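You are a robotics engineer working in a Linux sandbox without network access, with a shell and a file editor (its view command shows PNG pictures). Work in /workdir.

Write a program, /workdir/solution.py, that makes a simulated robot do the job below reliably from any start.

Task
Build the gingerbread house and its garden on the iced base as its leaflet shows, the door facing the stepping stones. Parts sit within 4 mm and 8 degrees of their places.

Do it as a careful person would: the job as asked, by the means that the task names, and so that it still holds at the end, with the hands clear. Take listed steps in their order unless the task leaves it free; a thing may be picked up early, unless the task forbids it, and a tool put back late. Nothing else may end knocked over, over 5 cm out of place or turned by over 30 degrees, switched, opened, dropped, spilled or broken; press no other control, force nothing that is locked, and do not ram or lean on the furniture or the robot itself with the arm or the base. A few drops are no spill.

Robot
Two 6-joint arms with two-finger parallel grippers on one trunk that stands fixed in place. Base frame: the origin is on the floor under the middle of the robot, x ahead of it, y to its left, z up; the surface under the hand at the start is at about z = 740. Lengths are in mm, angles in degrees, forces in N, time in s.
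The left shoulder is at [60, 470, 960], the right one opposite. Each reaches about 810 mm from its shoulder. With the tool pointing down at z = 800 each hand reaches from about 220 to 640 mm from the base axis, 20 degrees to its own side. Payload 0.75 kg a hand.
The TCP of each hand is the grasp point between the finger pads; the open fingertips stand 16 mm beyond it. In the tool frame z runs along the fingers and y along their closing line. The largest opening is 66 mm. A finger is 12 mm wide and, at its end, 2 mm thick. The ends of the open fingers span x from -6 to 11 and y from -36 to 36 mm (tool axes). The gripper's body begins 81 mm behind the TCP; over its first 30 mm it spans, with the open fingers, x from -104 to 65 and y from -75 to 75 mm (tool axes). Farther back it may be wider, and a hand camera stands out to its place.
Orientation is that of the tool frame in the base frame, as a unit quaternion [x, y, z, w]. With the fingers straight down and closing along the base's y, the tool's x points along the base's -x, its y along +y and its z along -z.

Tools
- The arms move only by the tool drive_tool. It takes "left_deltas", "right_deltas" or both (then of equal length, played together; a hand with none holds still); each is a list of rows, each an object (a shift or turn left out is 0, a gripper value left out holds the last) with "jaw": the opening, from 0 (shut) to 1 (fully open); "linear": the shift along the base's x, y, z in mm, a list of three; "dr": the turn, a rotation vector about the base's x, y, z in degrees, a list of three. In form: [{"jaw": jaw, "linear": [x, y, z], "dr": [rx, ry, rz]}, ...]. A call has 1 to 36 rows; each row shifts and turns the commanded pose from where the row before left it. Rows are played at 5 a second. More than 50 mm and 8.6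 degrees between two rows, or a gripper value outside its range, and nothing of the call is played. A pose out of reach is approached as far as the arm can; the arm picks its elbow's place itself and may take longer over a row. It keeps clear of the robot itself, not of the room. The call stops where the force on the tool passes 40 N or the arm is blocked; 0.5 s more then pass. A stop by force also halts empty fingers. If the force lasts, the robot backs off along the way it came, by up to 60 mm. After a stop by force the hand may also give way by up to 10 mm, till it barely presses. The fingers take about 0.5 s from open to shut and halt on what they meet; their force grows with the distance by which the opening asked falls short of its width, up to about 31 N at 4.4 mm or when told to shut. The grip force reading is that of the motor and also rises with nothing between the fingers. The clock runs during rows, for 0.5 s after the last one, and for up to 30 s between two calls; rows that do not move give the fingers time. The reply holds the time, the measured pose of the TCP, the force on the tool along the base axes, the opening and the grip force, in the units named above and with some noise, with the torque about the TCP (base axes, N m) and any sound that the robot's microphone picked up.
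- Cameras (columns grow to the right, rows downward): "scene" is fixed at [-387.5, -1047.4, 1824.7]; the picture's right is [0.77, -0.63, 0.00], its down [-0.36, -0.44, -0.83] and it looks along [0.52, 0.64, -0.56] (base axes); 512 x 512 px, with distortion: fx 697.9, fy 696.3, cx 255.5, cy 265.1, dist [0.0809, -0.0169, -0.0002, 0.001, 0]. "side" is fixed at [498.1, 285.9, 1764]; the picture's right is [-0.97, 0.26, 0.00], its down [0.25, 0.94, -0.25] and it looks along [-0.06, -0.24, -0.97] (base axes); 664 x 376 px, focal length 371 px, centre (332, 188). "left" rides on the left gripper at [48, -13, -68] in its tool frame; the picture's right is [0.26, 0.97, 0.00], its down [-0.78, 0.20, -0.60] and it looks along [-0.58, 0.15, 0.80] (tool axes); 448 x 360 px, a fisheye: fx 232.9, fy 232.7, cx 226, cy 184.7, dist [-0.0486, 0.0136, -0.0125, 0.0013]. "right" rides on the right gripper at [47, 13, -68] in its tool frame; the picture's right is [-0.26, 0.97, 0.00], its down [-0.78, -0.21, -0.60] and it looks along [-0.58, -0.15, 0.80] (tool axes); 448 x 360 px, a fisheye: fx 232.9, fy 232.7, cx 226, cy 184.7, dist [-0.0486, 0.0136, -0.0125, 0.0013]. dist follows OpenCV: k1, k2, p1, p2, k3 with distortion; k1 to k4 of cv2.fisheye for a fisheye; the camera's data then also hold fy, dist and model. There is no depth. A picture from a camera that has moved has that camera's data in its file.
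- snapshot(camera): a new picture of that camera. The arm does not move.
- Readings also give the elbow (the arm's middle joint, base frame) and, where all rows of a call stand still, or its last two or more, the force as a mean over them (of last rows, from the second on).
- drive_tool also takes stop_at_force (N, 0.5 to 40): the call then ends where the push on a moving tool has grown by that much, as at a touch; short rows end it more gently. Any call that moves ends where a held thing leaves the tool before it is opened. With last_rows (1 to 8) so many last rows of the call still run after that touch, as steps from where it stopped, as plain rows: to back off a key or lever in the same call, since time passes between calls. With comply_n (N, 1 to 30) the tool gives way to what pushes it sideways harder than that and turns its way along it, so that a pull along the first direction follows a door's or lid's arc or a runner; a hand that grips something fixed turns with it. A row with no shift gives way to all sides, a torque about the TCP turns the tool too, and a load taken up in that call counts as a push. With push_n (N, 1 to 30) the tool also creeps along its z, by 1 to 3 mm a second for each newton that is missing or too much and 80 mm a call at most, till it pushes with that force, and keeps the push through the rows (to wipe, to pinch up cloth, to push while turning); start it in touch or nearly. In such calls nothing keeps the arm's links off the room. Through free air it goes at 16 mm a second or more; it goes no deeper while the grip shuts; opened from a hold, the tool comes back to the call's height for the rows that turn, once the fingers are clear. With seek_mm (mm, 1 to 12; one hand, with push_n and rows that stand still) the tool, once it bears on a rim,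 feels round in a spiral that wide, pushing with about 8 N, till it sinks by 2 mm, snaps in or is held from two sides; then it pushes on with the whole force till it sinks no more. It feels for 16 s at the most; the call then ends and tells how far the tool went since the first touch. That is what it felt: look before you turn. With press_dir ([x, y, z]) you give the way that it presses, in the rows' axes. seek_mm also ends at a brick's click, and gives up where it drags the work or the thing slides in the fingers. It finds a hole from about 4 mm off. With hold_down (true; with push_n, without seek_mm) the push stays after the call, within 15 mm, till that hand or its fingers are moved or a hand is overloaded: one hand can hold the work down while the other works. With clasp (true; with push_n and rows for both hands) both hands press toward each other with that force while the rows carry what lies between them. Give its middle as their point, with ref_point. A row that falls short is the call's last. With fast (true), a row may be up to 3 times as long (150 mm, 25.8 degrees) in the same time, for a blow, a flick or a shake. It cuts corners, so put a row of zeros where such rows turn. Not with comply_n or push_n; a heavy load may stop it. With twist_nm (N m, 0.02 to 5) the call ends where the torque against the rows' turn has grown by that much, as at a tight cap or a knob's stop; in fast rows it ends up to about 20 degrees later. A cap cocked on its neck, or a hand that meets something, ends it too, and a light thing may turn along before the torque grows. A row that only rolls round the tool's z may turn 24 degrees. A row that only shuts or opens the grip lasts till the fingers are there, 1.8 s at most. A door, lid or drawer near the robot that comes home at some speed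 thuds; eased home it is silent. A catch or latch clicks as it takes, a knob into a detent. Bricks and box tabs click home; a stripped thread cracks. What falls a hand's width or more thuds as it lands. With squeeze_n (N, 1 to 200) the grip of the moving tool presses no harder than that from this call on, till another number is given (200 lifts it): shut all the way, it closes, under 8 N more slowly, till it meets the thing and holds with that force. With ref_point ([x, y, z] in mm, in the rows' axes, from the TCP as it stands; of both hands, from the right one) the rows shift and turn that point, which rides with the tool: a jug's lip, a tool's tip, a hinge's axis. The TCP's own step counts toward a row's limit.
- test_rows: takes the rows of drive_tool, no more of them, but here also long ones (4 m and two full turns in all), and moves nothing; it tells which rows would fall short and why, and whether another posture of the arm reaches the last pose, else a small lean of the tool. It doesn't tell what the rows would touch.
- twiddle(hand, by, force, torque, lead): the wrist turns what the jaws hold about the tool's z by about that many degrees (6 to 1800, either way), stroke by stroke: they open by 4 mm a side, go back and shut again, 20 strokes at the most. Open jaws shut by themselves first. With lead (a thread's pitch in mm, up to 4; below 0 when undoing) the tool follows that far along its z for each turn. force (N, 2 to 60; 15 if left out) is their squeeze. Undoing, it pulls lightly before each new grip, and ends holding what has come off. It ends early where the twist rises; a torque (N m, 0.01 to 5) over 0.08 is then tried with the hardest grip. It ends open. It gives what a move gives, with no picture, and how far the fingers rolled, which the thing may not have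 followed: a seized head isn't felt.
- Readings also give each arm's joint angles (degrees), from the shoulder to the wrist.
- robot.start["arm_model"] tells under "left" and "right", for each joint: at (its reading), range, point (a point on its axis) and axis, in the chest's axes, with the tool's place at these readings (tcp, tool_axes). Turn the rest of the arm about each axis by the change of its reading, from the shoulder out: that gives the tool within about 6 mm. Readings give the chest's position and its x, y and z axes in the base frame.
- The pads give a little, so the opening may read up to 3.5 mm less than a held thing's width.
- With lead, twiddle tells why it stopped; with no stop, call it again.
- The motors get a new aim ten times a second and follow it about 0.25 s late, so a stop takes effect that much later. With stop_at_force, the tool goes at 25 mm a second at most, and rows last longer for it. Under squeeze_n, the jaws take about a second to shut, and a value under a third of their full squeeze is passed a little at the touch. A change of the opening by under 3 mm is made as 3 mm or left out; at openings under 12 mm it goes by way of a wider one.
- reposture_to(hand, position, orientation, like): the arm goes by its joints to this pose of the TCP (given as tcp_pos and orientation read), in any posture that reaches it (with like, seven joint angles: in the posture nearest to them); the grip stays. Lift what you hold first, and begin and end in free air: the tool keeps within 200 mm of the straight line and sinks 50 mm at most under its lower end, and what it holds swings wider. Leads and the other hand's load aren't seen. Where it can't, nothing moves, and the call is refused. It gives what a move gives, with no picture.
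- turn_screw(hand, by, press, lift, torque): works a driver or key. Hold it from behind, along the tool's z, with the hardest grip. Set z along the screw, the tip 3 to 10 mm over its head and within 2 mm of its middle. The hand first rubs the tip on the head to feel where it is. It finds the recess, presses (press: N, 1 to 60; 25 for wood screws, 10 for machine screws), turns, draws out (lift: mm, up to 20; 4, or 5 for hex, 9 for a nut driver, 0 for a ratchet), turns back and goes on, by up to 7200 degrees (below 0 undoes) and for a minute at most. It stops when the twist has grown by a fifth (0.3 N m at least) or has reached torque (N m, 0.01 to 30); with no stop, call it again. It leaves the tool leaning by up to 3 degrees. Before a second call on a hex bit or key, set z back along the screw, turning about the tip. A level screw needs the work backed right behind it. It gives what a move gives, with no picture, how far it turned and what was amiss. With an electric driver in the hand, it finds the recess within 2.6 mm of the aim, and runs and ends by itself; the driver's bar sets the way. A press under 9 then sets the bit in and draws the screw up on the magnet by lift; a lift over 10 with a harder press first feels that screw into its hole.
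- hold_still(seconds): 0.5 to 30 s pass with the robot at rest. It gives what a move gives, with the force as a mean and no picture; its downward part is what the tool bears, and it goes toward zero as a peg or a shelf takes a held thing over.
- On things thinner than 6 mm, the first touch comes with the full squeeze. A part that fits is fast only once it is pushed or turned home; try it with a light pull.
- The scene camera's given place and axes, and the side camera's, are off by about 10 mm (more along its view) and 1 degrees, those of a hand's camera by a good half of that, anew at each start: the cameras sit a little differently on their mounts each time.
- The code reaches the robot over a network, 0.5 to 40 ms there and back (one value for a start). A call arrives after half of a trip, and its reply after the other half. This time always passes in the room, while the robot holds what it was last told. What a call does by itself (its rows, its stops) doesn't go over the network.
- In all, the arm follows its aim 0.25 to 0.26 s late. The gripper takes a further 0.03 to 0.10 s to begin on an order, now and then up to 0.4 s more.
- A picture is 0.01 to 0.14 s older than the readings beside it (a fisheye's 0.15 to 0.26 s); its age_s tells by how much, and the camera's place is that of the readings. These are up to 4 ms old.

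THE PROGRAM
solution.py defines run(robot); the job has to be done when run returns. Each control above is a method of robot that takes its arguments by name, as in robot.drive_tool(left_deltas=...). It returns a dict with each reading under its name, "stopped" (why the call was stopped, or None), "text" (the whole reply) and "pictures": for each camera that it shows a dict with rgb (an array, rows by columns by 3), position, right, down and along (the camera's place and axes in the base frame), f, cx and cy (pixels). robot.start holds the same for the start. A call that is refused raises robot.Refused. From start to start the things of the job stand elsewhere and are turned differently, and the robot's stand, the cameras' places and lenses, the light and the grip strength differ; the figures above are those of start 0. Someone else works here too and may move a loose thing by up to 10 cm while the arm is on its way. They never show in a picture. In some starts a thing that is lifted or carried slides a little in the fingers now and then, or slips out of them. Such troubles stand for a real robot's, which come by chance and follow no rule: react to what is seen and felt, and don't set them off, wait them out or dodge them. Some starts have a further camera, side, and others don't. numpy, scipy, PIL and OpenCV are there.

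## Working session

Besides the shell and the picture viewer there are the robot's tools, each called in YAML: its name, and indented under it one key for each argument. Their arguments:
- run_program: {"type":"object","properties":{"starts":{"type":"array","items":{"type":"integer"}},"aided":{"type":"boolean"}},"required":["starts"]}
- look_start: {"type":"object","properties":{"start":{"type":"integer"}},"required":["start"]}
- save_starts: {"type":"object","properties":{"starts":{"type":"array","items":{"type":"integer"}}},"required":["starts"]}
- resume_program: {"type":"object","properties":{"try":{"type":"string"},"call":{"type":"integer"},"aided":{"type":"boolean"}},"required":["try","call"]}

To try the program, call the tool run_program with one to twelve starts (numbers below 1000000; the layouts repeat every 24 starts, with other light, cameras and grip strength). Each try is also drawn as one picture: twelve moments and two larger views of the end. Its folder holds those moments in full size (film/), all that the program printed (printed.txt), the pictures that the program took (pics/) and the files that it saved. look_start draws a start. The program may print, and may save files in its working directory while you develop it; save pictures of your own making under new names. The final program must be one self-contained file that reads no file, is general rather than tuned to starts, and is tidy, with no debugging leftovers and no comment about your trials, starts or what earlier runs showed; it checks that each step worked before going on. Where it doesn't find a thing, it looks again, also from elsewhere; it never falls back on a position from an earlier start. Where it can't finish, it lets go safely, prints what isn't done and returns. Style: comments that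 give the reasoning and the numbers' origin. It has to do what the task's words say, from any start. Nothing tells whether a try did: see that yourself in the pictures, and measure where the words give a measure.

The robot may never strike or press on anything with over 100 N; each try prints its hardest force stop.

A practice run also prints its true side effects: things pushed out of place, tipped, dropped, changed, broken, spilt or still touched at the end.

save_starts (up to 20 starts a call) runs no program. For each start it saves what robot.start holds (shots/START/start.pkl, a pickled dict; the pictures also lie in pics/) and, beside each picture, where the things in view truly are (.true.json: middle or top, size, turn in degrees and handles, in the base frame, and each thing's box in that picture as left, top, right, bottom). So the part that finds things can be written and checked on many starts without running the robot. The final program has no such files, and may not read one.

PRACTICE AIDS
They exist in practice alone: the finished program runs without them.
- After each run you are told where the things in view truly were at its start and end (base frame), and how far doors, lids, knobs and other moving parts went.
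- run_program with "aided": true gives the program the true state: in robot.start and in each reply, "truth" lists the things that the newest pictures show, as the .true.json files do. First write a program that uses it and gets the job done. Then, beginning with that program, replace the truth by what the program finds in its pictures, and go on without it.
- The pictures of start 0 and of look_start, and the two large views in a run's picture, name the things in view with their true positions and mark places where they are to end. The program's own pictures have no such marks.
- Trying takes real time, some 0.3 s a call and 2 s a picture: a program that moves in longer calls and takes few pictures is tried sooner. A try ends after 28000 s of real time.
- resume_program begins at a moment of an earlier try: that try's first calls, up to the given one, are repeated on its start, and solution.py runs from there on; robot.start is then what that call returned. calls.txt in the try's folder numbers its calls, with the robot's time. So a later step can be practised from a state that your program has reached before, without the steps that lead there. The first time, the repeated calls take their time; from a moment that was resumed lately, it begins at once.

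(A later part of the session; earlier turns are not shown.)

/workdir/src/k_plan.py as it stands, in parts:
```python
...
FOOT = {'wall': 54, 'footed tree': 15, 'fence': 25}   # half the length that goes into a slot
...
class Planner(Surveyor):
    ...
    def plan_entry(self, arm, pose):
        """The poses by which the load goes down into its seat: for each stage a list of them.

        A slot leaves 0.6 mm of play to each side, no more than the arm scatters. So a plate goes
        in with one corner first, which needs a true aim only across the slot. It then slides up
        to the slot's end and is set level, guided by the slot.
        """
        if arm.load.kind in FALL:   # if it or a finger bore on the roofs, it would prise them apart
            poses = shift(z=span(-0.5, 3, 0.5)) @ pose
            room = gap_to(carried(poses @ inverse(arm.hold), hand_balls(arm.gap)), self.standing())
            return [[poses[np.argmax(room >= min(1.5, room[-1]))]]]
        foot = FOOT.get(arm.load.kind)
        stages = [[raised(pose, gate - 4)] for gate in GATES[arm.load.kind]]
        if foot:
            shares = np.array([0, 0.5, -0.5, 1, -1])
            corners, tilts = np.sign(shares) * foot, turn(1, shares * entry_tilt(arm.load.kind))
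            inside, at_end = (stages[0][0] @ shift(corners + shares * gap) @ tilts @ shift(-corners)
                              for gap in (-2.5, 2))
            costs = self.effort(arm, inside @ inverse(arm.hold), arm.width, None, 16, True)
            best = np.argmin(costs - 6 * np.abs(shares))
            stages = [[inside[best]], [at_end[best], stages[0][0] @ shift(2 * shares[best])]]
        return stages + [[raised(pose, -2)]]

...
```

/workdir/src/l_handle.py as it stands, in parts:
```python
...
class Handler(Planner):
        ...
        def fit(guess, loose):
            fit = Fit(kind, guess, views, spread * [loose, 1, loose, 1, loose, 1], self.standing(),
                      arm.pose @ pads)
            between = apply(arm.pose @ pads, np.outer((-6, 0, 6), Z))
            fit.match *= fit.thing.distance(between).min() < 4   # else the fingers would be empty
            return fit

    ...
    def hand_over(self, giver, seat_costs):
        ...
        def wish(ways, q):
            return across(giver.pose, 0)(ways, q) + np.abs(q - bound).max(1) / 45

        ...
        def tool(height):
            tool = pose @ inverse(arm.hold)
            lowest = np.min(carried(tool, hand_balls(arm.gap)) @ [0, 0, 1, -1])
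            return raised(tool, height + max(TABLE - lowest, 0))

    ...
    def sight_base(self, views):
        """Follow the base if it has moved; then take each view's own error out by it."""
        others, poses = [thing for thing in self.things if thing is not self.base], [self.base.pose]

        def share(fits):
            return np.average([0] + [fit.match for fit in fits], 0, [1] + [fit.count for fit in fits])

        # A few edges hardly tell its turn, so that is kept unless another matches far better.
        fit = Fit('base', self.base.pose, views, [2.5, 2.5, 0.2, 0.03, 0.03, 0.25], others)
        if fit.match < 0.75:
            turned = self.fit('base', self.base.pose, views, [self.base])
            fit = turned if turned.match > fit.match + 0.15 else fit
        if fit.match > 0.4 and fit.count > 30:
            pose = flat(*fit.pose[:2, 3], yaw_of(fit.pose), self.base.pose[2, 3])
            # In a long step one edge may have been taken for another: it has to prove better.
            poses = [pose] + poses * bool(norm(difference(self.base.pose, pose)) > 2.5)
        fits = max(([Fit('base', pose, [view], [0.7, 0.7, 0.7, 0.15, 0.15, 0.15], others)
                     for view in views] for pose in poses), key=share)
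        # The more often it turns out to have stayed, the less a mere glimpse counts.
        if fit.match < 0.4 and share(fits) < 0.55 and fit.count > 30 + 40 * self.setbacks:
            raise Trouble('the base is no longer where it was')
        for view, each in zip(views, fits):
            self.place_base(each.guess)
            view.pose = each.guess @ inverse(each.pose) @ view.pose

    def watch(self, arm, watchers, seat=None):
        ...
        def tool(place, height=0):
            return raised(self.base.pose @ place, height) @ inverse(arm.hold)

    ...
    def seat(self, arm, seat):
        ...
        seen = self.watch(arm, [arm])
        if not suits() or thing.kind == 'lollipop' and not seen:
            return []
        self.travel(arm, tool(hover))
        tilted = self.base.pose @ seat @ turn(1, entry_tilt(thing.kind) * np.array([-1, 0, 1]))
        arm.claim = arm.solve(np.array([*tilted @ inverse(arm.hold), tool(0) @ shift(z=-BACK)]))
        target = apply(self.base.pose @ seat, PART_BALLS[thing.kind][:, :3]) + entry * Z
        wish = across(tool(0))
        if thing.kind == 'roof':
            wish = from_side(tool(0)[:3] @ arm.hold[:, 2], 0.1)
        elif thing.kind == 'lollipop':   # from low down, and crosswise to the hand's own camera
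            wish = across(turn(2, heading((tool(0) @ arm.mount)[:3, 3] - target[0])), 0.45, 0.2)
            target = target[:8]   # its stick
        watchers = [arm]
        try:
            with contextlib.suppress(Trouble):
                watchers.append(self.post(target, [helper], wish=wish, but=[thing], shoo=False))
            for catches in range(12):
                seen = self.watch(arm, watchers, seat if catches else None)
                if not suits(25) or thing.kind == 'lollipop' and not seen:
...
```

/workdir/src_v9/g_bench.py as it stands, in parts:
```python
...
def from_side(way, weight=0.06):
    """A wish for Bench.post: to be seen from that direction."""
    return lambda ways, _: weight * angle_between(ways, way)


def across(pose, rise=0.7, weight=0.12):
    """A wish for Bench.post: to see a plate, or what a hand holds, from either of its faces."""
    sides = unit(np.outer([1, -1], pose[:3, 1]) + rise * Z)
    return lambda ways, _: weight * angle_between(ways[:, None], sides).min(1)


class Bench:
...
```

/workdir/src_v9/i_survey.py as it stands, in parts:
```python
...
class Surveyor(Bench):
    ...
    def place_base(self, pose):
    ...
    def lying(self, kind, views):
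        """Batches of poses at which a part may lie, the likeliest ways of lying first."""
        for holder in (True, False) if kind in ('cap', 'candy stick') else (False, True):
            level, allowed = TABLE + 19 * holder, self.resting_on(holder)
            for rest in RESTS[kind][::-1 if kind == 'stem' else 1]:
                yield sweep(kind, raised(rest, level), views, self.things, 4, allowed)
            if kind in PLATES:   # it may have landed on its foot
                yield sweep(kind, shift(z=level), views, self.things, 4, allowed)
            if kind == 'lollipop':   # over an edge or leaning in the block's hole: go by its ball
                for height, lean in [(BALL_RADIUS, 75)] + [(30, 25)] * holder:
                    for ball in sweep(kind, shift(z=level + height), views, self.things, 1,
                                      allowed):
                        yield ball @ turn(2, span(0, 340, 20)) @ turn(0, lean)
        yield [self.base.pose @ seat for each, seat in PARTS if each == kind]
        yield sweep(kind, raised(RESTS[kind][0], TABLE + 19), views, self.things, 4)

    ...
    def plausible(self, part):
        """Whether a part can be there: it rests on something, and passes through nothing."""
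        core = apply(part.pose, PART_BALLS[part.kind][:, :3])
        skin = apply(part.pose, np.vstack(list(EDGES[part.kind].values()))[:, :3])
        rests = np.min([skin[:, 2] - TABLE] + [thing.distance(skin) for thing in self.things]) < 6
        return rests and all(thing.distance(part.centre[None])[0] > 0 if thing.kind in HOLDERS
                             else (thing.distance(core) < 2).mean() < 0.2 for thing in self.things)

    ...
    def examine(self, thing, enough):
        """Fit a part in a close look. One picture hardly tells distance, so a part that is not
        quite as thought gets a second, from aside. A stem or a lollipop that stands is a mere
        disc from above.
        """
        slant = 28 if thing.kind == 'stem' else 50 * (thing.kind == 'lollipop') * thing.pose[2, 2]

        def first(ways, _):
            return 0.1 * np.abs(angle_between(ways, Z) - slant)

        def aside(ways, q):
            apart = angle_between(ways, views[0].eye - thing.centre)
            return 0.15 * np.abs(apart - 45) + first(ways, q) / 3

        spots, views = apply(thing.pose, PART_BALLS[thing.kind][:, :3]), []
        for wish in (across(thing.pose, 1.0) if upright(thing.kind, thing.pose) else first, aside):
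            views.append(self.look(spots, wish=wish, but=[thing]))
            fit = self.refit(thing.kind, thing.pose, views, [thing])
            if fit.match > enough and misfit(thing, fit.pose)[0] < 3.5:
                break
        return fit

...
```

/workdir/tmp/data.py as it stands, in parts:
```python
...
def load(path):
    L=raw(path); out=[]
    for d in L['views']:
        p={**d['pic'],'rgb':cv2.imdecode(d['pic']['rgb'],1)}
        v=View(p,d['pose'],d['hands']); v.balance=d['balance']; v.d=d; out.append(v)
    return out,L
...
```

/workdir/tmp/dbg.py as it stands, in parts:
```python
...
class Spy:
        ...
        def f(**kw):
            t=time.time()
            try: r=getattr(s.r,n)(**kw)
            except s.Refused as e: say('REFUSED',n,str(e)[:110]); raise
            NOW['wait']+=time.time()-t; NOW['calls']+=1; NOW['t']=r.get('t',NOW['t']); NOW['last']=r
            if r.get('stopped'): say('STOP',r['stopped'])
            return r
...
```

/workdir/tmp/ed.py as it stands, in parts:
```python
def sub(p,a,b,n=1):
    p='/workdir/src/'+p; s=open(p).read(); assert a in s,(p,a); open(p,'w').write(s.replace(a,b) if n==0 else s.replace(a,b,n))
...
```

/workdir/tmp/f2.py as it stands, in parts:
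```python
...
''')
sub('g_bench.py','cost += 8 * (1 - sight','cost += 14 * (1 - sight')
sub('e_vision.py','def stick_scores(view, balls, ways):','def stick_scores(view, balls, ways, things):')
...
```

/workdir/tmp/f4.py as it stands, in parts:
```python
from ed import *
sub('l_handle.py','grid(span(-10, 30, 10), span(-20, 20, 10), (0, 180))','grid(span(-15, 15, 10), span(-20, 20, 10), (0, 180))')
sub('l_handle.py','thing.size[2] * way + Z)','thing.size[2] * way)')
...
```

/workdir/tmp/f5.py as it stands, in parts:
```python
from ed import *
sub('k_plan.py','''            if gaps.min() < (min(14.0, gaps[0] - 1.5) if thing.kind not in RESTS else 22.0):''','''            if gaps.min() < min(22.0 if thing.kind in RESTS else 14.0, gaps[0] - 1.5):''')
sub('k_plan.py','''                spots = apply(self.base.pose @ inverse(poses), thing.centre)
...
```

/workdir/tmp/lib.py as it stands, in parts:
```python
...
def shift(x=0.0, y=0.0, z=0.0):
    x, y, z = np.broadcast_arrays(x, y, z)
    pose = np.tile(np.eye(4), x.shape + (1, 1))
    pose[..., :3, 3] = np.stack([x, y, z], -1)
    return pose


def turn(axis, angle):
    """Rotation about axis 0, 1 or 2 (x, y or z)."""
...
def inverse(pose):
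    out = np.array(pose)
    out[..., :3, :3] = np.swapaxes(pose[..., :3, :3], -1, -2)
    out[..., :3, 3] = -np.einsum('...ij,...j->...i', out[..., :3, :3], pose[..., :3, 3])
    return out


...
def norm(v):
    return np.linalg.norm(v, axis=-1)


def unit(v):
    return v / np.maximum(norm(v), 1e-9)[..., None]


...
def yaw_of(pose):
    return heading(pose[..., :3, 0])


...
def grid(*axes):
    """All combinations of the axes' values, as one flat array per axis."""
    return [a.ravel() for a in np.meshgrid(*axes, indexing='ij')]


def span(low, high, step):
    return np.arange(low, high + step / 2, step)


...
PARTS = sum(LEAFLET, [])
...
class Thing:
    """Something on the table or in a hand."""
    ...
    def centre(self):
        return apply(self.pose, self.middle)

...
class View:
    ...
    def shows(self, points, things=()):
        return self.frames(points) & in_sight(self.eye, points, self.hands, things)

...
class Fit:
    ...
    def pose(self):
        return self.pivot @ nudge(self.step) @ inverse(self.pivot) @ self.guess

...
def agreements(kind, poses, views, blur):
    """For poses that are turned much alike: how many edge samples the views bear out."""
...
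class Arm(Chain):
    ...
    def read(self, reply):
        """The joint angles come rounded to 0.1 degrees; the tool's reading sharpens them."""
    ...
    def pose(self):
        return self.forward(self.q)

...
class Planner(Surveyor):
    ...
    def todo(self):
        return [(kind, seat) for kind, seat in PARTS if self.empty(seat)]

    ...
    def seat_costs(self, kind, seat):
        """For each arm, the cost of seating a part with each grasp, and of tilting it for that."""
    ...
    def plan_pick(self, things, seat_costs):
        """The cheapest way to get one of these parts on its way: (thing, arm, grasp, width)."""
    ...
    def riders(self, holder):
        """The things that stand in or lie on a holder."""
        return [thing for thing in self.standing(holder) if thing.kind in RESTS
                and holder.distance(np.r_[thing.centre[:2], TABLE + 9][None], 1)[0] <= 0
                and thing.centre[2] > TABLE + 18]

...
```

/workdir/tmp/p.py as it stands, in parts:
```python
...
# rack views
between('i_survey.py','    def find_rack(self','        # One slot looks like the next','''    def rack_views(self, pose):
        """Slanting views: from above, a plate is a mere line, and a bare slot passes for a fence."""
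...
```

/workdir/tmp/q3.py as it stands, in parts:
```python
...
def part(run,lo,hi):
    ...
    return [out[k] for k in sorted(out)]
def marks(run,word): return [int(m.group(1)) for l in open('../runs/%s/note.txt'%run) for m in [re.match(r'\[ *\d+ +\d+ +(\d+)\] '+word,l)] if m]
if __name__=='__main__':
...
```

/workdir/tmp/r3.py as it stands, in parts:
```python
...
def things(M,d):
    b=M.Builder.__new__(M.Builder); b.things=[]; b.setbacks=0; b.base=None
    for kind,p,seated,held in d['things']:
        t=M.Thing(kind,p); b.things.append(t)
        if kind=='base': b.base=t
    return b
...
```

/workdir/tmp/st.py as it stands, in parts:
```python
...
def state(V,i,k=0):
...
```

```bash
cd /workdir/tmp; cat sp.py; cat > r4.py <<'E'
from q3 import *
V=part('038_start161',113,122)
for i,v in enumerate(V):
    d=v.d; B=[t for t in d['things'] if t[0]=='base'][0][1]
    tb=[t for t in d['truth'] if 'base' in t['name']]
    print(113+i,d['arm'],[ (t[1][:3,3]).round(1) for t in d['things'] if t[0]=='roof'],[(t['name'],t['centre'],t.get('turn')) for t in d['truth'] if 'roof' in t['name'] or 'base' in t['name']])
E
python3 r4.py; python3 sp.py 038_start161 398,66,830 1.6 117 118 119 120
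```

```text
"sp.py RUN x,y,z zoom i j k...: crops about a point, with the believed things drawn in (zoom<0: bare)"
from q3 import *
import sys
run=sys.argv[1]; P=np.array(eval(sys.argv[2]),float); z=float(sys.argv[3]); ims=[]
for i in map(int,sys.argv[4:]):
    v=part(run,i,i+1)[0]; im=overlay(v,abs(z),kinds=['x'] if z<0 else None)
    ims.append(label(crop(v,im,P,abs(z),200),'%d %s'%(i,v.d['arm'])))
sheet(ims,min(len(ims),4 if len(ims)>6 or len(ims)==4 else 3))
113 right [array([387.4,   5.7, 822.4]), array([ 659.1, -208.3,  760.3])] [('iced base', [355.0, 5.0, 749.0], None), ('roof panel', [383.0, -2.0, 832.0], None), ('roof panel', [657.0, -201.0, 774.0], None)]
114 right [array([387.4,   5.7, 822.4]), array([394.4,  59.9, 879.1])] [('iced base', [355.0, 5.0, 749.0], None), ('roof panel', [383.0, -2.0, 832.0], None), ('roof panel', [389.0, 71.0, 890.0], None)]
115 right [array([388. ,   6.7, 822.4]), array([395. ,  59.3, 837.6])] [('iced base', [355.0, 5.0, 749.0], None), ('roof panel', [383.0, -2.0, 832.0], None), ('roof panel', [390.0, 70.0, 849.0], None)]
116 left [array([388. ,   6.7, 822.4]), array([395. ,  59.3, 837.6])] [('iced base', [355.0, 5.0, 749.0], None), ('roof panel', [383.0, -2.0, 832.0], None), ('roof panel', [390.0, 70.0, 849.0], None)]
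117 right [array([387.9,   6.1, 822.4]), array([395.6,  61.8, 822.6])] [('iced base', [355.0, 5.0, 749.0], None), ('roof panel', [383.0, -2.0, 832.0], None), ('roof panel', [391.0, 76.0, 835.0], None)]
118 left [array([387.9,   6.1, 822.4]), array([395.6,  61.8, 822.6])] [('iced base', [355.0, 5.0, 749.0], None), ('roof panel', [383.0, -2.0, 832.0], None), ('roof panel', [391.0, 76.0, 835.0], None)]
119 right [array([387.9,   6.1, 822.4]), array([395.3,  60.8, 822.4])] [('iced base', [355.0, 5.0, 749.0], None), ('roof panel', [383.0, -2.0, 832.0], None), ('roof panel', [401.0, 88.0, 823.0], None)]
120 left [array([387.9,   6.1, 822.4]), array([395.3,  60.8, 822.4])] [('iced base', [355.0, 5.0, 749.0], None), ('roof panel', [383.0, -2.0, 832.0], None), ('roof panel', [401.0, 88.0, 823.0], None)]
121 right [array([388. ,   6.4, 822.4]), array([395.5,  61.1, 822.4])] [('iced base', [355.0, 5.0, 749.0], None), ('roof panel', [383.0, -2.0, 832.0], None), ('roof panel', [401.0, 88.0, 823.0], None)]
```

View /workdir/tmp/a.png

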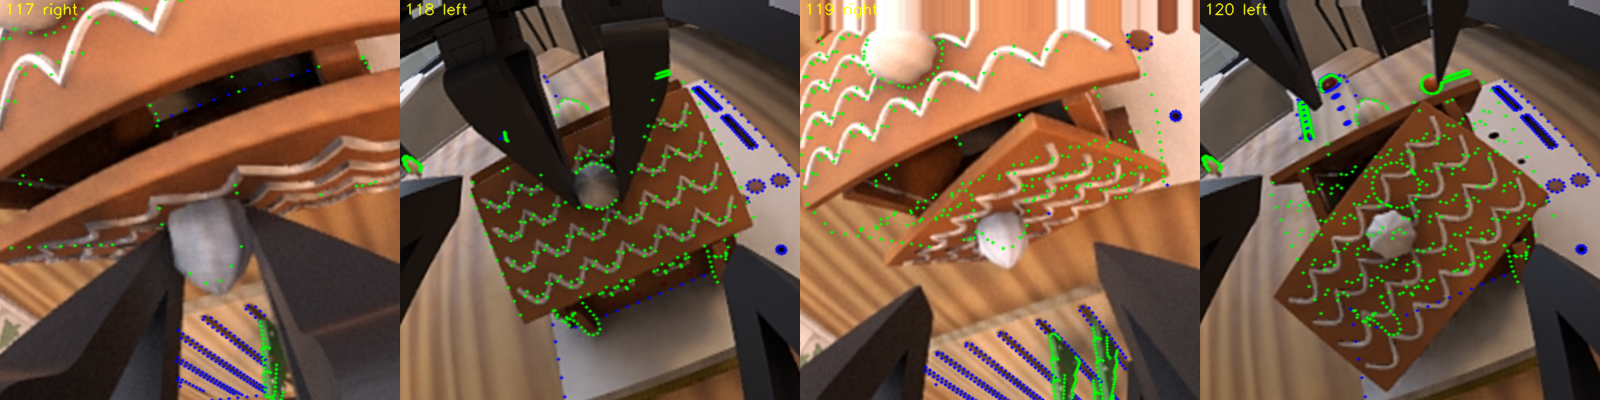

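```bash
cd /workdir/tmp; cat > r5.py <<'E'
from q3 import *
import os
for run in sorted(os.listdir('../runs')):
    if run[:3] not in ('036','037','038'): continue
    L=open('../runs/%s/note.txt'%run).read().split('\n'); out=[]; low=False; last=None
    for l in L:
        if 'lower ' in l: low='lower roof' in l; last=None
        m=re.match(r'\[ *\d+ +\d+ +(\d+)\] +gauge v(\d).* m(0.\d+) .*AT (.*)',l)
        if low and m: last=m
        if low and last and 'verify' in l:
            e=int(last.group(1)); n=int(last.group(2)); V=part(run,e-n,e+n); low=False
            d=V[n-1].d; P=[t for t in d['things'] if t[0]=='roof' and t[3]][0][1]; c=S.Thing('roof',P).centre
            tr=lambda d:min((np.array(t['centre']) for t in d['truth'] if 'roof' in t['name']),key=lambda p:norm(p-c))
            try: mv=(tr(d)-tr(V[-1].d))@P[:3,:3]
            except Exception: continue
            w=unit(V[n-1].eye-c)@P[:3,:3]
            out.append('%s at%s m%s eye%s'%(mv.round(0),np.array(last.group(4).strip('[] ').split(),float)[:3].round(0),last.group(3),w.round(1)))
    print(run[-3:],re.sub(r' +',' ',' | '.join(out)).replace('. ',' ').replace('.]',']'))
E
python3 r5.py; grep -n "roof" ../src/d_edges.py; grep -n FICKLE ../src/*.py
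```

```text
134 [0 0 1] at[-1 -0 -0] m0.68 eye[-0.4 -0.1 0.9] | [-3 -2 0] at[ 1 -1 -0] m0.32 eye[-0.9 -0.3 0.3]
135 [0 0 0] at[ 0 -1 -1] m0.61 eye[ 0.1 -0.7 0.7] | [ 0 -2 0] at[ 1 -1 0] m0.63 eye[-0.4 0.5 0.8]
136 [-2 1 0] at[-0 1 -0] m0.54 eye[-1 0.2 0.2] | [1 2 0] at[ 1 -0 -2] m0.70 eye[ 0.1 -0.3 1 ]
137 [ 0 -1 1] at[ 2 0 -0] m0.55 eye[-1 -0 0.2] | [-1 0 1] at[ 1 1 -2] m0.72 eye[0.2 0 1 ]
138 [-2 1 1] at[ 0 -0 -0] m0.44 eye[-0.9 -0.3 0.3] | [-1 -0 2] at[-0 -0 1] m0.57 eye[0.2 0 1 ]
139 [-1 0 3] at[ 1 -1 -1] m0.45 eye[-0.9 0.3 0.3] | [-1 0 2] at[ 0 -0 -2] m0.64 eye[0.2 0.1 1 ]
140 [1 2 1] at[1 0 0] m0.74 eye[0 0.4 0.9] | [1 1 1] at[ 1 -1 -2] m0.67 eye[ 0.1 -0.4 0.9] | [ 1 1 -0] at[ 1 1 -0] m0.59 eye[-0.6 0.6 0.6]
141 [ 0 -1 0] at[ 0 1 -0] m0.50 eye[-0.9 -0.3 0.3] | [-1 -1 0] at[-0 -1 0] m0.59 eye[-0.5 0.8 0.4]
142 [-1 0 0] at[-0 1 -1] m0.45 eye[-1 0 0.2] | [-0 -1 -0] at[ 0 -0 0] m0.54 eye[-0.9 0 0.5]
143 [-0 -3 1] at[-1 -0 0] m0.64 eye[-0.9 -0.4 0.3] | [-0 -1 2] at[ 1 -0 -0] m0.69 eye[ 0.1 -0.3 1 ]
144 [-1 -1 2] at[ 1 -2 -0] m0.65 eye[ 0.1 -0.4 0.9] | [-1 0 2] at[-1 0 2] m0.63 eye[0.1 0.4 0.9]
145 [ 1 -3 1] at[ 0 -1 0] m0.71 eye[-0.2 -0.3 0.9] | [-0 -1 -0] at[ 0 -0 1] m0.56 eye[0.3 0.5 0.8]
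146 [ 1 4 -0] at[ 0 -0 1] m0.58 eye[ 0.1 -0.4 0.9] | [ 0 -0 1] at[ 1 0 -2] m0.44 eye[-1 0 -0]
147 [-1 -1 1] at[-1 -1 1] m0.54 eye[ 0.1 -0.4 0.9] | [1 1 1] at[ 0 1 -2] m0.76 eye[0.3 0.4 0.8]
148 
149 [-1 0 1] at[ 1 0 -0] m0.56 eye[-1 -0 0.2] | [-1 0 1] at[ 1 -0 -1] m0.31 eye[-0.9 -0.3 0.3]
150 [0 0 0] at[ 2 1 -0] m0.56 eye[-0.8 -0.2 0.5] | [-1 -1 0] at[ 3 0 -1] m0.48 eye[-0.9 -0.3 0.3]
151 [1 0 1] at[ 1 -1 -0] m0.65 eye[0.1 0.4 0.9] | [-1 0 1] at[ 3 0 -2] m0.51 eye[-0.9 -0.4 0 ]
152 [-1 0 2] at[ 2 1 -2] m0.38 eye[-0.9 0.2 0.3] | [-0 1 -0] at[-1 1 -1] m0.53 eye[ 0.4 -0.4 0.8]
153 [0 0 0] at[ 1 -0 -1] m0.63 eye[-0.5 -0.3 0.8] | [0 0 1] at[1 0 1] m0.65 eye[-0.2 0.3 0.9]
154 [-0 3 -0] at[-0 2 -0] m0.54 eye[-0.9 -0.3 0.3] | [0 0 3] at[ 1 0 -1] m0.68 eye[ 0.1 -0.3 0.9]
155 [-2 0 2] at[-1 1 1] m0.64 eye[0.1 0.4 0.9] | [-1 -0 1] at[-0 0 -1] m0.60 eye[ 0.1 -0.4 0.9]
156 [-1 0 0] at[ 1 0 -0] m0.57 eye[-1 -0.1 0.2] | [ 0 -0 1] at[ 1 1 -2] m0.74 eye[ 0.1 -0.3 1 ]
157 [-1 -0 -1] at[ 1 -1 0] m0.52 eye[ 0.3 -0.4 0.8] | [-3 0 3] at[-0 0 1] m0.61 eye[-1 -0 0.2]
158 [ 0 -1 0] at[-0 1 0] m0.56 eye[-1 -0.1 0.2] | [-2 -0 1] at[ 2 -1 -1] m0.59 eye[-1 -0.1 0.2]
159 [ 1 3 -0] at[ 1 0 -1] m0.63 eye[ 0.1 -0.7 0.7] | [-1 1 1] at[ 0 -1 1] m0.51 eye[-0 0.8 0.5]
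160 [1 0 1] at[ 1 -0 0] m0.54 eye[-0.4 -0.8 0.5] | [ 0 -1 1] at[ 1 -0 0] m0.46 eye[ 0.1 -0.3 0.9]
161 [-2 -0 1] at[1 1 1] m0.53 eye[-1 -0.1 0.2] | [-18 8 1] at[1 0 0] m0.68 eye[0.2 0.1 1 ]
162 [-1 0 2] at[ 2 -0 -0] m0.47 eye[-0.9 -0.4 0 ] | [-1 0 1] at[ 3 1 -2] m0.43 eye[0.1 0 1 ]
163 [-1 0 2] at[ 1 -0 -1] m0.47 eye[-0.9 0.3 0.3] | [-0 0 4] at[ 2 -1 -0] m0.67 eye[0.2 0 1 ]
164 [0 0 0] at[ 1 -0 0] m0.72 eye[0.1 0.4 0.9] | [0 0 3] at[ 0 1 -0] m0.45 eye[-0.9 -0.3 0.3]
76:def roof_edges():
78:    plate, _, knob = SOLIDS['roof']
146:EDGES['roof'] = roof_edges()
../src/e_vision.py:23:FICKLE = ('cream', 'paper', 'glaze', 'gloss')
../src/e_vision.py:94:        For a FICKLE colour any change counts: this gives its gradient's xx, 2 xy and yy.
../src/e_vision.py:96:        image = np.log(self.rgb + 20) if colour in FICKLE else self.likeness(colour)
../src/e_vision.py:103:        if colour not in FICKLE:
../src/e_vision.py:173:        weights = np.c_[x * x, x * y, y * y] if self.colour in FICKLE else -np.c_[x, y]
../src/e_vision.py:186:        fitting = np.clip(0.25 * inner + 1.5 * (inner - outer), 0.6 * (self.colour in FICKLE), 1)
../src/e_vision.py:376:        for colour in set(EDGES[kind]) - set(FICKLE):
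```

```bash
cd /workdir/tmp; python3 - <<'E'
from ed import *
sub('g_bench.py','''def across(pose, rise=0.7, weight=0.12):
    """A wish for Bench.post: to see a plate, or what a hand holds, from either of its faces."""
    sides = unit(np.outer([1, -1], pose[:3, 1]) + rise * Z)
''','''def across(pose, rise=0.7 * Z, weight=0.12):
    """A wish for Bench.post: to see a plate, or what a hand holds, from either of its faces."""
    sides = unit(np.outer([1, -1], pose[:3, 1]) + rise)
''')
sub('i_survey.py','across(thing.pose, 1.0)','across(thing.pose, Z)')
sub('l_handle.py','across(giver.pose, 0)','across(giver.pose, 0 * Z)')
sub('l_handle.py','''        if thing.kind == 'roof':
            wish = from_side(tool(0)[:3] @ arm.hold[:, 2], 0.1)
''','''        if thing.kind == 'roof':   # aslant: face on, its height over the gables would not show
            wish = across(self.base.pose @ seat, (self.base.pose @ seat)[:3, 2])
''')
sub('l_handle.py','target[0])), 0.45, 0.2)','target[0])), 0.45 * Z, 0.2)')
sub('k_plan.py','''        foot = FOOT.get(arm.load.kind)
''','''        if arm.load.kind == 'roof':   # if let go too high, its eave would hop over the hooks
            return [[pose @ shift(0.8, 0, -2.8)]]
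        foot = FOOT.get(arm.load.kind)
''')
sub('i_survey.py','''        yield [self.base.pose @ seat for each, seat in PARTS if each == kind]
''','''        seats = [self.base.pose @ seat for each, seat in PARTS if each == kind]
        yield seats
        for seat in seats * (kind == 'roof'):   # slid askew on the gables
            x, y, angle = grid(span(-8, 40, 4), span(-28, 28, 4), span(-60, 60, 6))
            poses = seat @ shift(x, y, 3) @ turn(2, angle)
            yield poses[np.argsort(-agreements(kind, poses, views, 3))[:30:5]]
''')
E
grep -n "across(" ../src/*.py; cd ..; python3 build.py; cd tmp; cat > r6.py <<'E'
from p1 import *
import resource
for lo in (124,146):
    V=part('038_start161',0,45)+part('038_start161',lo,lo+12); b=state(V,45+10,161); views=V[45:55]
    b.things=[t for t in b.things if not(t.kind=='roof' and t.seat is None)]
    near=lambda spot:[v for v in sorted(views,key=lambda v:norm(v.eye-spot)) if v.shows(spot[None])[0]][:3]
    t0=time.time()
    for j,batch in enumerate(b.lying('roof',views)):
        F=[b.fit('roof',g,near(S.Thing('roof',g).centre)) for g in batch]
        print(j,'%.0fs'%(time.time()-t0),' '.join('%s %.0f:m%.2f n%d%s'%(f.thing.centre.round(),yaw_of(f.pose),f.share,f.count,'' if b.plausible(f.thing) else 'X') for f in F))
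print(resource.getrusage(0).ru_maxrss/1024)
E
python3 r6.py
```

```text
../src/g_bench.py:28:def across(pose, rise=0.7 * Z, weight=0.12):
../src/i_survey.py:295:        for wish in (across(thing.pose, Z) if upright(thing.kind, thing.pose) else first, aside):
../src/l_handle.py:133:            return across(giver.pose, 0 * Z)(ways, q) + np.abs(q - bound).max(1) / 45
../src/l_handle.py:300:        wish = across(tool(0))
../src/l_handle.py:302:            wish = across(self.base.pose @ seat, (self.base.pose @ seat)[:3, 2])
../src/l_handle.py:304:            wish = across(turn(2, heading((tool(0) @ arm.mount)[:3, 3] - target[0])), 0.45 * Z, 0.2)
0 4s [208.  88. 756.] -99:m0.01 n311 [213. 121. 755.] -99:m0.02 n562 [322. 136. 756.] 88:m0.12 n288X [456. 181. 757.] 91:m0.05 n639
1 8s [391.  41. 775.] 71:m0.11 n156 [328. -37. 775.] 83:m0.08 n508 [408.  80. 775.] -75:m0.09 n311 [451.  35. 775.] -76:m0.10 n322
2 8s [386.  -6. 834.] -99:m0.85 n648X [394.  66. 835.] 82:m0.11 n364
3 12s [386.  -6. 834.] -99:m0.85 n648X [386.  -6. 834.] -99:m0.85 n648X [386.  -6. 834.] -99:m0.85 n648X [389.  -7. 835.] -61:m0.24 n644X [386.  -6. 834.] -99:m0.85 n648X [388.  -6. 835.] -75:m0.24 n646X
4 16s [407.  86. 825.] 117:m0.72 n237 [406.  86. 825.] 117:m0.59 n354 [408.  85. 823.] 117:m0.71 n237 [406.  86. 825.] 117:m0.58 n355 [407.  86. 825.] 117:m0.71 n237 [409.  84. 822.] 117:m0.74 n235
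5 20s [391.  41. 775.] 71:m0.11 n156 [328. -37. 775.] 83:m0.08 n508 [343.  73. 775.] 81:m0.09 n199 [408.  80. 775.] -75:m0.09 n311
0 4s [324. 155. 756.] 88:m0.03 n388 [212. 114. 756.] -98:m0.03 n474 [516. 418. 755.] 2:m0.03 n178 [452. -96. 757.] 170:m0.06 n402
1 7s [449.  51. 775.] -157:m0.26 n90 [398.  38. 774.] -166:m0.14 n208 [397.   1. 775.] 168:m0.09 n261 [328. -39. 775.] -97:m0.07 n622
2 7s [386.  -6. 835.] -99:m0.82 n235X [395.  70. 834.] 84:m0.14 n353
3 10s [386.  -6. 835.] -99:m0.81 n237X [386.  -6. 835.] -99:m0.82 n236X [387. -11. 830.] -113:m0.22 n211X [383.  -5. 836.] -138:m0.28 n206X [383. -13. 833.] -83:m0.23 n234X [384. -18. 825.] -99:m0.53 n233X
4 11s [406.  86. 825.] 117:m0.85 n237 [406.  86. 825.] 117:m0.85 n237 [414.  84. 826.] 22:m0.25 n238 [412.  85. 824.] 53:m0.28 n235 [414.  84. 827.] 23:m0.28 n238 [405.  86. 826.] 117:m0.84 n237
5 14s [449.  51. 775.] -157:m0.26 n90 [398.  38. 774.] -166:m0.14 n208 [434. 134. 775.] -180:m0.10 n190 [397.   1. 775.] 168:m0.09 n261
663.84765625
```

```bash
cd /workdir/tmp; python3 - <<'E'
from ed import *
sub('i_survey.py','''            yield poses[np.argsort(-agreements(kind, poses, views, 3))[:30:5]]
''','''            scores = np.hstack([agreements(kind, some, views, 3) for some in np.split(poses, 13)])
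            yield poses[np.argsort(-scores)[:30:5]]
''')
sub('l_handle.py','''        for view, each in zip(views, fits):
            self.place_base(each.guess)
            view.pose = each.guess @ inverse(each.pose) @ view.pose
''','''        self.place_base(fits[0].guess if fits else self.base.pose)
        for view, fit in zip(views, fits):
            view.pose = self.base.pose @ inverse(fit.pose) @ view.pose
''')
E
cd ..; python3 build.py; cd tmp; cat >> r6.py <<'E'
seat=b.todo()[0][1]; t=S.Thing('roof',max((b.fit('roof',g,near(S.Thing('roof',g).centre)) for g in list(b.lying('roof',views))[4]),key=lambda f:f.share).pose); b.things.append(t)
print(t in b.riders(b.base)); p=b.plan_pick([t],b.seat_costs('roof',seat)); print(p[1].name,(t.pose@p[2])[:3].round(2))
E
sed -i 's/for lo in (124,146)/for lo in (146,)/' r6.py; python3 r6.py | tail -7 | cut -c1-200; cat fake2.py | head -70
```

```text
4 11s [406.  86. 825.] 117:m0.85 n237 [406.  86. 825.] 117:m0.85 n237 [414.  84. 826.] 22:m0.25 n238 [412.  85. 824.] 53:m0.28 n235 [414.  84. 827.] 23:m0.28 n238 [405.  86. 826.] 117:m0.84 n237
5 14s [449.  51. 775.] -157:m0.26 n90 [398.  38. 774.] -166:m0.14 n208 [434. 134. 775.] -180:m0.10 n190 [397.   1. 775.] 168:m0.09 n261
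561.03125
True
left [[ -0.62  -0.79  -0.04 410.67]
 [ -0.61   0.51  -0.61  91.09]
 [  0.5   -0.35  -0.79 836.24]]
# kinematic stand-in with perfect perception: checks that planning and paths work
import pickle,sys,numpy as np,os,time,traceback
from world import *
import lib as S
class R:
    class Refused(Exception): pass
    def __init__(s,k):
        s.start=pickle.load(open(f'/workdir/shots/{k}/start.pkl','rb')); s.r=dict(s.start); s.T={n:S.Arm(s,n).pose for n in('left','right')}; s.rows=0; s.width={}
    def out(s,n):
        T=s.T[n]; s.r.update({n+'_tcp_pos':T[:3,3],n+'_orientation':S.Rotation.from_matrix(T[:3,:3]).as_quat(),n+'_joint angles':np.insert(S.Chain(n).solve(T),2,0),'stopped':None}); return dict(s.r)
    def reposture_to(s,hand,**k): return s.out(hand)
    def drive_tool(s,**k):
        for n in s.T:
            if n+'_deltas' in k:
                for row in k[n+'_deltas']:
                    s.T[n]=S.moved(s.T[n],np.r_[row['linear'],row['dr']]); s.rows+=1
                    if 'jaw' in row: s.r[n+"_finger_gap"]=row["jaw"]*66 if row["jaw"]*66>4 else s.width[n]; s.r[n+"_grip_force"]=10
                s.rows+=2.5
                return s.out(n)
    def snapshot(s,camera): return {'pictures':s.start['pictures']}
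class F:
    def __init__(s,kind,guess,views,*a,**k): s.pose=guess; s.match=s.share=1; s.count=100; s.thing=Thing(kind,guess); s.views=views; s.step=np.zeros(6)
S.Fit=F; S.find_stick=lambda views,pose,*a:(pose,np.ones(len(views))); S.Arm.order_for=lambda s,q,lead=0: s.forward(q); S.Builder.calibrate=lambda s,n:None; S.Builder.lower=lambda s,arm,seat,*a:(arm.glide(s.base.pose@seat@inverse(arm.hold)),True)[1]
import world as W; W.R0=R
def wrapm(name,g):
    f=getattr(S.Builder,name); setattr(S.Builder,name,lambda s,*a,**k:(g(s,*a),f(s,*a,**k))[1])
wrapm('close_on',lambda s,arm,t,g,w:s.robot.width.__setitem__(arm.name,w-1))
wrapm('pick',lambda s,t,arm,*a:print(t.kind[:4]+':'+arm.name[0].upper(),end='',flush=True))
wrapm('hand_over',lambda s,*a:print('~',end='')); wrapm('put_down',lambda s,*a:print('_',end=' ')); wrapm('drag',lambda s,h,st:(s.robot.width.update(left=0,right=0),print(h.kind,st[:2],end=' ')))
wrapm('seat',lambda s,arm,seat:print('>%s%.0f'%(arm.name[0].upper(),s.plan_seating(arm,s.base.pose@seat)[0]),end=' '))
if __name__=='__main__':
  for k in map(int,sys.argv[1:]):
    t0=time.time(); b=world(k,S.Builder); b.rack_place=Thing('rack',b.rack.pose); print(k,end=' ')
    try:
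        for arm in sorted(b.arms,key=lambda a:-abs(a.pose[1,3])): b.travel(arm,arm.home,shoo=False)
        b.arrange()
        for n in range(70):
            b.idle+=1; m=len(b.todo())
            if b.step(): break
            if len(b.todo())<m: b.idle=0
        else: print('ENDLESS',b.todo()[0][0])
    except Trouble as e: print('TROUBLE',e,[(f.name,f.lineno) for f in traceback.extract_tb(e.__traceback__)][1:],end=' ')
    print('| %.0f s sim, %.0f cpu'%(b.robot.rows*.2,time.time()-t0))
```

```bash
cd /workdir; cat src/a_maths.py src/b_kin.py src/h_calibrate.py; awk 'length>100{c++} END{print c}' tmp/lib.py; awk 'length>104{print FILENAME":"FNR": "length}' src/*.py | wc -l
```

```text
"""Build the gingerbread house and its garden on the iced base, in the leaflet's order.

Units are mm, degrees and N. A pose is a 4x4 matrix; most helpers take whole stacks of them.
"""
import contextlib
import copy
import heapq
import itertools

import cv2
import numpy as np
from scipy.optimize import least_squares
from scipy.spatial.transform import Rotation

TABLE = 740.0   # height of the table top, from the task
X, Y, Z = np.eye(3)


class Trouble(Exception):
    """A step did not work out; the caller looks again and tries anew."""


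# ---------------------------------------------------------------------------------------------
# Poses
# ---------------------------------------------------------------------------------------------

def shift(x=0.0, y=0.0, z=0.0):
    x, y, z = np.broadcast_arrays(x, y, z)
    pose = np.tile(np.eye(4), x.shape + (1, 1))
    pose[..., :3, 3] = np.stack([x, y, z], -1)
    return pose


def turn(axis, angle):
    """Rotation about axis 0, 1 or 2 (x, y or z)."""
    angle = np.radians(angle)
    pose = np.tile(np.eye(4), np.shape(angle) + (1, 1))
    i, j = (axis + 1) % 3, (axis + 2) % 3
    pose[..., i, i] = pose[..., j, j] = np.cos(angle)
    pose[..., j, i] = np.sin(angle)
    pose[..., i, j] = -np.sin(angle)
    return pose


def flat(x, y, yaw, z=TABLE):
    return shift(x, y, z) @ turn(2, yaw)


def inverse(pose):
    out = np.array(pose)
    out[..., :3, :3] = np.swapaxes(pose[..., :3, :3], -1, -2)
    out[..., :3, 3] = -np.einsum('...ij,...j->...i', out[..., :3, :3], pose[..., :3, 3])
    return out


def apply(pose, points):
    """Points (n, 3) carried by one pose or by each pose of a stack; a single point works too."""
    points = np.asarray(points, float)
    if points.ndim == 1:
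        return pose[..., :3, :3] @ points + pose[..., :3, 3]
    return points @ np.swapaxes(pose[..., :3, :3], -1, -2) + pose[..., None, :3, 3]


def nudge(step):
    """The pose for a shift step[:3] and a rotation vector step[3:]."""
    pose = shift(*step[:3])
    pose[:3, :3] = cv2.Rodrigues(np.radians(np.array(step[3:], float)))[0]
    return pose


def difference(a, b):
    """Shift and rotation vector, in the outer frame's axes, that lead from pose a to pose b."""
    rotation = Rotation.from_matrix(b[:3, :3] @ a[:3, :3].T).as_rotvec(degrees=True)
    return np.r_[b[:3, 3] - a[:3, 3], rotation]


def apart(a, b):
    """The distance between two poses, where a degree counts as 5 mm."""
    return norm(difference(a, b) * [1, 1, 1, 5, 5, 5])


def moved(pose, step):
    """The pose shifted by step[:3] and turned about its own origin by step[3:] (outer axes)."""
    out = np.array(pose)
    out[..., :3, 3] += step[:3]
    if len(step) > 3:
        out[..., :3, :3] = nudge(step)[:3, :3] @ pose[..., :3, :3]
    return out


def raised(pose, height):
    return moved(pose, height * Z)


def norm(v):
    return np.linalg.norm(v, axis=-1)


def unit(v):
    return v / np.maximum(norm(v), 1e-9)[..., None]


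def angle_between(a, b):
    return np.degrees(np.arccos(np.clip((unit(a) * unit(b)).sum(-1), -1, 1)))


def heading(v):
    return np.degrees(np.arctan2(v[..., 1], v[..., 0]))


def yaw_of(pose):
    return heading(pose[..., :3, 0])


def wrap(angle):
    return (angle + 180.0) % 360.0 - 180.0


def grid(*axes):
    """All combinations of the axes' values, as one flat array per axis."""
    return [a.ravel() for a in np.meshgrid(*axes, indexing='ij')]


def span(low, high, step):
    return np.arange(low, high + step / 2, step)


def aim(bearing, tilt=0.0, roll=0.0):
    """Tool orientation: fingers `tilt` off straight down, pointing out along `bearing`."""
    return turn(2, bearing) @ turn(1, 180.0 - np.asarray(tilt)) @ turn(2, roll)


# ---------------------------------------------------------------------------------------------
# Kinematics (link lengths and joint ranges as robot.start["arm_model"] gives them)
# ---------------------------------------------------------------------------------------------

UPPER_ARM = np.array([59.55, 0.0, 300.0])
FOREARM, HAND = 300.0, 199.74
# The ranges less what a reading can be off the true angle. The wrist stays bent by 7 degrees or
# more: straight, it is singular and the two rolls would whirl.
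JOINT_LOW = np.array([-100.0, -75.0, 14.0, -150.0, 7.0, -168.0])
JOINT_HIGH = np.array([170.0, 69.4, 170.0, 150.0, 120.0, 168.0])


class Chain:
    """One arm's joints: waist, shoulder, elbow, forearm roll, wrist bend, tool roll."""

    def __init__(self, name):
        self.sign = 1.0 if name == 'right' else -1.0
        self.shoulder = np.array([60.0, -470.0 * self.sign, 960.0])

    def links(self, q):
        """The frame after each joint, and last the tool's."""
        q = np.moveaxis(np.asarray(q, float), -1, 0)
        frames = [shift(*self.shoulder) @ turn(2, self.sign * q[0])]
        for step in (turn(1, q[1]), shift(*UPPER_ARM) @ turn(1, q[2]),
                     shift(z=FOREARM) @ turn(2, self.sign * q[3]), turn(1, q[4]),
                     turn(2, self.sign * q[5]), shift(z=HAND)):
            frames.append(frames[-1] @ step)
        return frames

    def forward(self, q):
        return self.links(q)[-1]

    def jacobian(self, q, point=None):
        """Shift (mm) of a point on the tool and turn (degrees), per degree of each joint."""
        frames = self.links(q)
        point = frames[-1][:3, 3] if point is None else point
        axes = np.array([f[:3, k] * (self.sign if k == 2 else 1.0)
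                         for f, k in zip(frames, (2, 1, 1, 2, 1, 2))])
        levers = point - np.array([f[:3, 3] for f in frames[:6]])
        return np.vstack([np.radians(np.cross(axes, levers)).T, axes.T])

    def solve(self, pose):
        """Joint angles (elbow up) for tool poses; beyond reach the elbow comes out straight."""
        wrist = pose[..., :3, 3] - HAND * pose[..., :3, 2] - self.shoulder
        upper, far = norm(UPPER_ARM), norm(wrist)
        crank = np.degrees(np.arctan2(UPPER_ARM[0], UPPER_ARM[2]))

        def corner(a, b, opposite):
            cosine = (a * a + b * b - opposite * opposite) / (2 * a * b)
            return np.degrees(np.arccos(np.clip(cosine, -1, 1)))

        waist = heading(wrist)
        shoulder = angle_between(wrist, Z) - corner(upper, far, FOREARM) - crank
        elbow = 180.0 - corner(upper, FOREARM, far) + crank
        rest = inverse(turn(2, waist) @ turn(1, shoulder + elbow)) @ pose
        return np.stack([self.sign * waist, shoulder, elbow, self.sign * heading(rest[..., :3, 2]),
                         angle_between(rest[..., :3, 2], Z),
                         self.sign * np.degrees(np.arctan2(rest[..., 2, 1], -rest[..., 2, 0]))], -1)

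    def lifted(self, pose, height):
        """A pose that much higher, and drawn in toward the shoulder as far as reach demands."""
        inward = unit((self.shoulder - pose[:3, 3]) * [1, 1, 0])
        tries = np.array([moved(pose, height * Z + d * inward) for d in (0, 15, 30, 60, 100)])
        q = self.solve(tries[np.argmax(self.slack(tries) > 0)])
        return self.forward(np.clip(q, JOINT_LOW, JOINT_HIGH))

    def slack(self, pose):
        """Degrees left to the nearest joint limit; below 0 the pose is out of reach."""
        q = self.solve(pose)
        return np.minimum(q - JOINT_LOW - [0, 0, 6, 0, 0, 0], JOINT_HIGH - q).min(-1)


# ---------------------------------------------------------------------------------------------
# Calibration on the iced base
# ---------------------------------------------------------------------------------------------

class Calibration:
    """Finds each arm's joint offsets and camera mount from many views of the base.

    The task gives the tool as 2 to 6 degrees off its readings and a hand camera as some
    millimetres and half a degree off its mount; DOUBT shares that out over the twelve unknowns.
    """
    DOUBT = np.array([1.2, 0.5, 0.5, 2.5, 1.5, 2.5, 4.0, 4.0, 8.0, 0.6, 0.6, 0.6])
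    SCATTER = np.array([0.3, 0.3, 0.3, 0.06, 0.06, 0.06])   # of a pose, due to the readings

    def __init__(self, arms):
        self.arms, self.sightings, self.values = arms, [], np.zeros(25)
        self.moves = [0]   # the sightings before which the base has been moved

    def add(self, arm, view, fit):
        """Take in one fit of the base, update the arms and return the base's pose."""
        weights = np.linalg.cholesky(np.linalg.inv(
            np.linalg.inv(fit.information + 1e-3 * np.eye(6)) + np.diag(self.SCATTER ** 2))).T
        self.sightings.append((self.arms.index(arm), arm.reading, weights, fit.pose,
                               inverse(fit.pose) @ view.pose))
        worst, result = self.solve(self.moves)
        if worst > 6:   # someone has moved the base: find out when
            splits = [self.moves + [k] for k in range(self.moves[-1] + 1, len(self.sightings))]
            for moves in splits:
                trial = self.solve(moves)[1]
                if trial.cost < result.cost - 15:
                    result, self.moves = trial, moves
        self.values = result.x[:25]
        for each, values in zip(self.arms, self.values[:24].reshape(2, 12)):
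            each.zero, each.mount = values[:6], each.given_mount @ nudge(values[6:])
        return flat(*result.x[-3:], TABLE + self.values[24])

    def base_moved(self):
        self.moves = sorted({*self.moves, len(self.sightings)})

    def solve(self, moves):
        side, readings, weights, rough, seen = (np.array(a) for a in zip(*self.sightings))
        stay = np.searchsorted(moves, np.arange(len(side)), 'right') - 1

        def errors(values):
            cameras = np.zeros((len(side), 4, 4))
            for k, (arm, own) in enumerate(zip(self.arms, values[:24].reshape(2, 12))):
                cameras[side == k] = (arm.forward(readings[side == k] + own[:6])
                                      @ arm.given_mount @ nudge(own[6:]))
            places = flat(*values[25:].reshape(-1, 3)[stay].T, TABLE + values[24])
            off = seen @ inverse(cameras) @ places
            turns = np.degrees(off[:, [2, 0, 1], [1, 2, 0]] - off[:, [1, 2, 0], [2, 0, 1]]) / 2
            misfit = np.einsum('nij,nj->ni', weights, np.c_[off[:, :3, 3], turns])
            return np.r_[values[:25] / np.r_[self.DOUBT, self.DOUBT, 1.0], misfit.ravel()]

        first = np.c_[rough[moves, :2, 3], yaw_of(rough[moves])]
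        result = least_squares(errors, np.r_[self.values, first.ravel()], method='lm')
        return np.abs(result.fun).max(), result
47
7
```

```bash
cd /workdir/tmp; (timeout 280 python3 fake2.py 20 7 16 > f1.txt 2>&1 &); timeout 280 python3 fake2.py 12 22 21 > f2.txt 2>&1; sleep 3; cat f1.txt f2.txt | cut -c1-600
```

```text
20 base [-180.   40.] wall:L>L1 Traceback (most recent call last):
  File "/workdir/tmp/fake2.py", line 39, in <module>
    if b.step(): break
       ~~~~~~^^
  File "/workdir/tmp/lib.py", line 2903, in step
    self.build_in(*self.todo()[0])
    ~~~~~~~~~~~~~^^^^^^^^^^^^^^^^^
  File "/workdir/tmp/lib.py", line 2862, in build_in
    thing, views = arm.load, self.seat(arm, seat)
                             ~~~~~~~~~^^^^^^^^^^^
  File "/workdir/tmp/fake2.py", line 26, in <lambda>
    f=getattr(S.Builder,name); setattr(S.Builder,name,lambda s,*a,**k:(g(s,*a),f(s,*a,**k))[1])
                                                                               ~^^^^^^^^^^
  File "/workdir/tmp/lib.py", line 2550, in seat
    seen = self.watch(arm, [arm])
  File "/workdir/tmp/lib.py", line 2475, in watch
    self.sight_base(views)
    ~~~~~~~~~~~~~~~^^^^^^^
  File "/workdir/tmp/lib.py", line 2465, in sight_base
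    self.place_base(fits[0].guess if fits else self.base.pose)
                    ^^^^^^^^^^^^^
AttributeError: 'F' object has no attribute 'guess'
12 rack [-140.    0.] loll:L_ base [-240.    0.] wall:L>L0 Traceback (most recent call last):
  File "/workdir/tmp/fake2.py", line 39, in <module>
    if b.step(): break
       ~~~~~~^^
  File "/workdir/tmp/lib.py", line 2903, in step
    self.build_in(*self.todo()[0])
    ~~~~~~~~~~~~~^^^^^^^^^^^^^^^^^
  File "/workdir/tmp/lib.py", line 2862, in build_in
    thing, views = arm.load, self.seat(arm, seat)
                             ~~~~~~~~~^^^^^^^^^^^
  File "/workdir/tmp/fake2.py", line 26, in <lambda>
    f=getattr(S.Builder,name); setattr(S.Builder,name,lambda s,*a,**k:(g(s,*a),f(s,*a,**k))[1])
                                                                               ~^^^^^^^^^^
  File "/workdir/tmp/lib.py", line 2550, in seat
    seen = self.watch(arm, [arm])
  File "/workdir/tmp/lib.py", line 2475, in watch
    self.sight_base(views)
    ~~~~~~~~~~~~~~~^^^^^^^
  File "/workdir/tmp/lib.py", line 2465, in sight_base
    self.place_base(fits[0].guess if fits else self.base.pose)
                    ^^^^^^^^^^^^^
AttributeError: 'F' object has no attribute 'guess'
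```

```bash
cd /workdir/tmp; sed -i 's/s.pose=guess; s.match/s.pose=s.guess=guess; s.match/' fake2.py; (timeout 280 python3 fake2.py 20 7 16 > f1.txt 2>&1 &); timeout 280 python3 fake2.py 12 22 21 > f2.txt 2>&1; sleep 8; cat f1.txt f2.txt | cut -c1-600
```

```text
20 base [-180.   40.] wall:L>L1 wall:L>L1 wind:L>L0 door:L>L1 roof:R>R2 roof:R>R1 cand:R>R1 foot:L>L3 foot:L>L3 poin:L~>R5 poin:L~>R2 stem:R>R2 loll:R>R1 loll:R>R1 cap:R>R1 fenc:L>L4 fenc:L~>R2 fenc:L~>R1 | 983 s sim, 60 cpu
7 rack [-100.    0.] base [-180.   20.] wall:L>L1 wall:L>L1 wind:L>L0 door:L>L2 roof:R>R2 roof:R>R1 cand:R>R2 foot:L>L1 foot:L>L7 poin:L~~>L2 poin:L~>R6 stem:R>R3 loll:R>R1 loll:R>R2 cap:R>R2 fenc:L~>R3 fenc:L~>R4 fenc:L~>R2 rack [100.   0.] | 1109 s sim, 60 cpu
16 rack [-140.    0.] base [-40.  20.] loll:R_ base [-60.   0.] wall:L~>R5 wall:L~>R2 wind:L~>R5 door:L~>R2 roof:R>R2 roof:R_ roof:L>L3 cand:R>R3 foot:R>R3 foot:L~>R1 poin:L~>R2 poin:L~>R2 stem:R>R2 loll:R>R3 loll:R>R2 cap:R>R1 fenc:L>L2 fenc:R>R3 fenc:R>R2 rack [140.   0.] | 1265 s sim, 75 cpu
12 rack [-140.    0.] loll:L_ base [-240.    0.] wall:L>L0 wall:L>L1 wind:L>L1 door:L>L0 roof:R>R1 roof:R_ roof:L>L1 cand:R>R2 foot:L~>R2 foot:L>L2 poin:L~>R1 poin:L~>R1 stem:R>R2 loll:R>R5 loll:L_ loll:L>L5 cap:R>R1 fenc:L>L2 fenc:L>L2 fenc:L>L2 rack [140.  -0.] | 1166 s sim, 105 cpu
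22 loll:L_ loll:R_ base [-220.    0.] wall:L>L0 wall:L>L0 wind:L>L0 door:L>L0 roof:R>R1 roof:R_ roof:L>L1 cand:R>R4 foot:L>L3 foot:L>L1 poin:L~>R4 poin:L~>R2 stem:R>R2 loll:L>L2 loll:R>R2 cap:R>R1 fenc:L>L3 fenc:L>L1 fenc:L>L1 | 1075 s sim, 83 cpu
21 rack [-60.   0.] loll:R_ base [-220.   40.] wall:L>L0 wall:L>L0 wind:L>L0 door:L>L0 roof:R>R1 roof:R_ roof:L>L0 cand:R>R3 foot:L>L3 foot:L>L1 poin:L~>R2 poin:L~>R4 stem:R>R2 loll:R_ loll:L>L2 loll:R>R6 cap:R>R1 fenc:L>L2 fenc:L>L1 fenc:L>L1 rack [60.  0.] | 1160 s sim, 85 cpu
```

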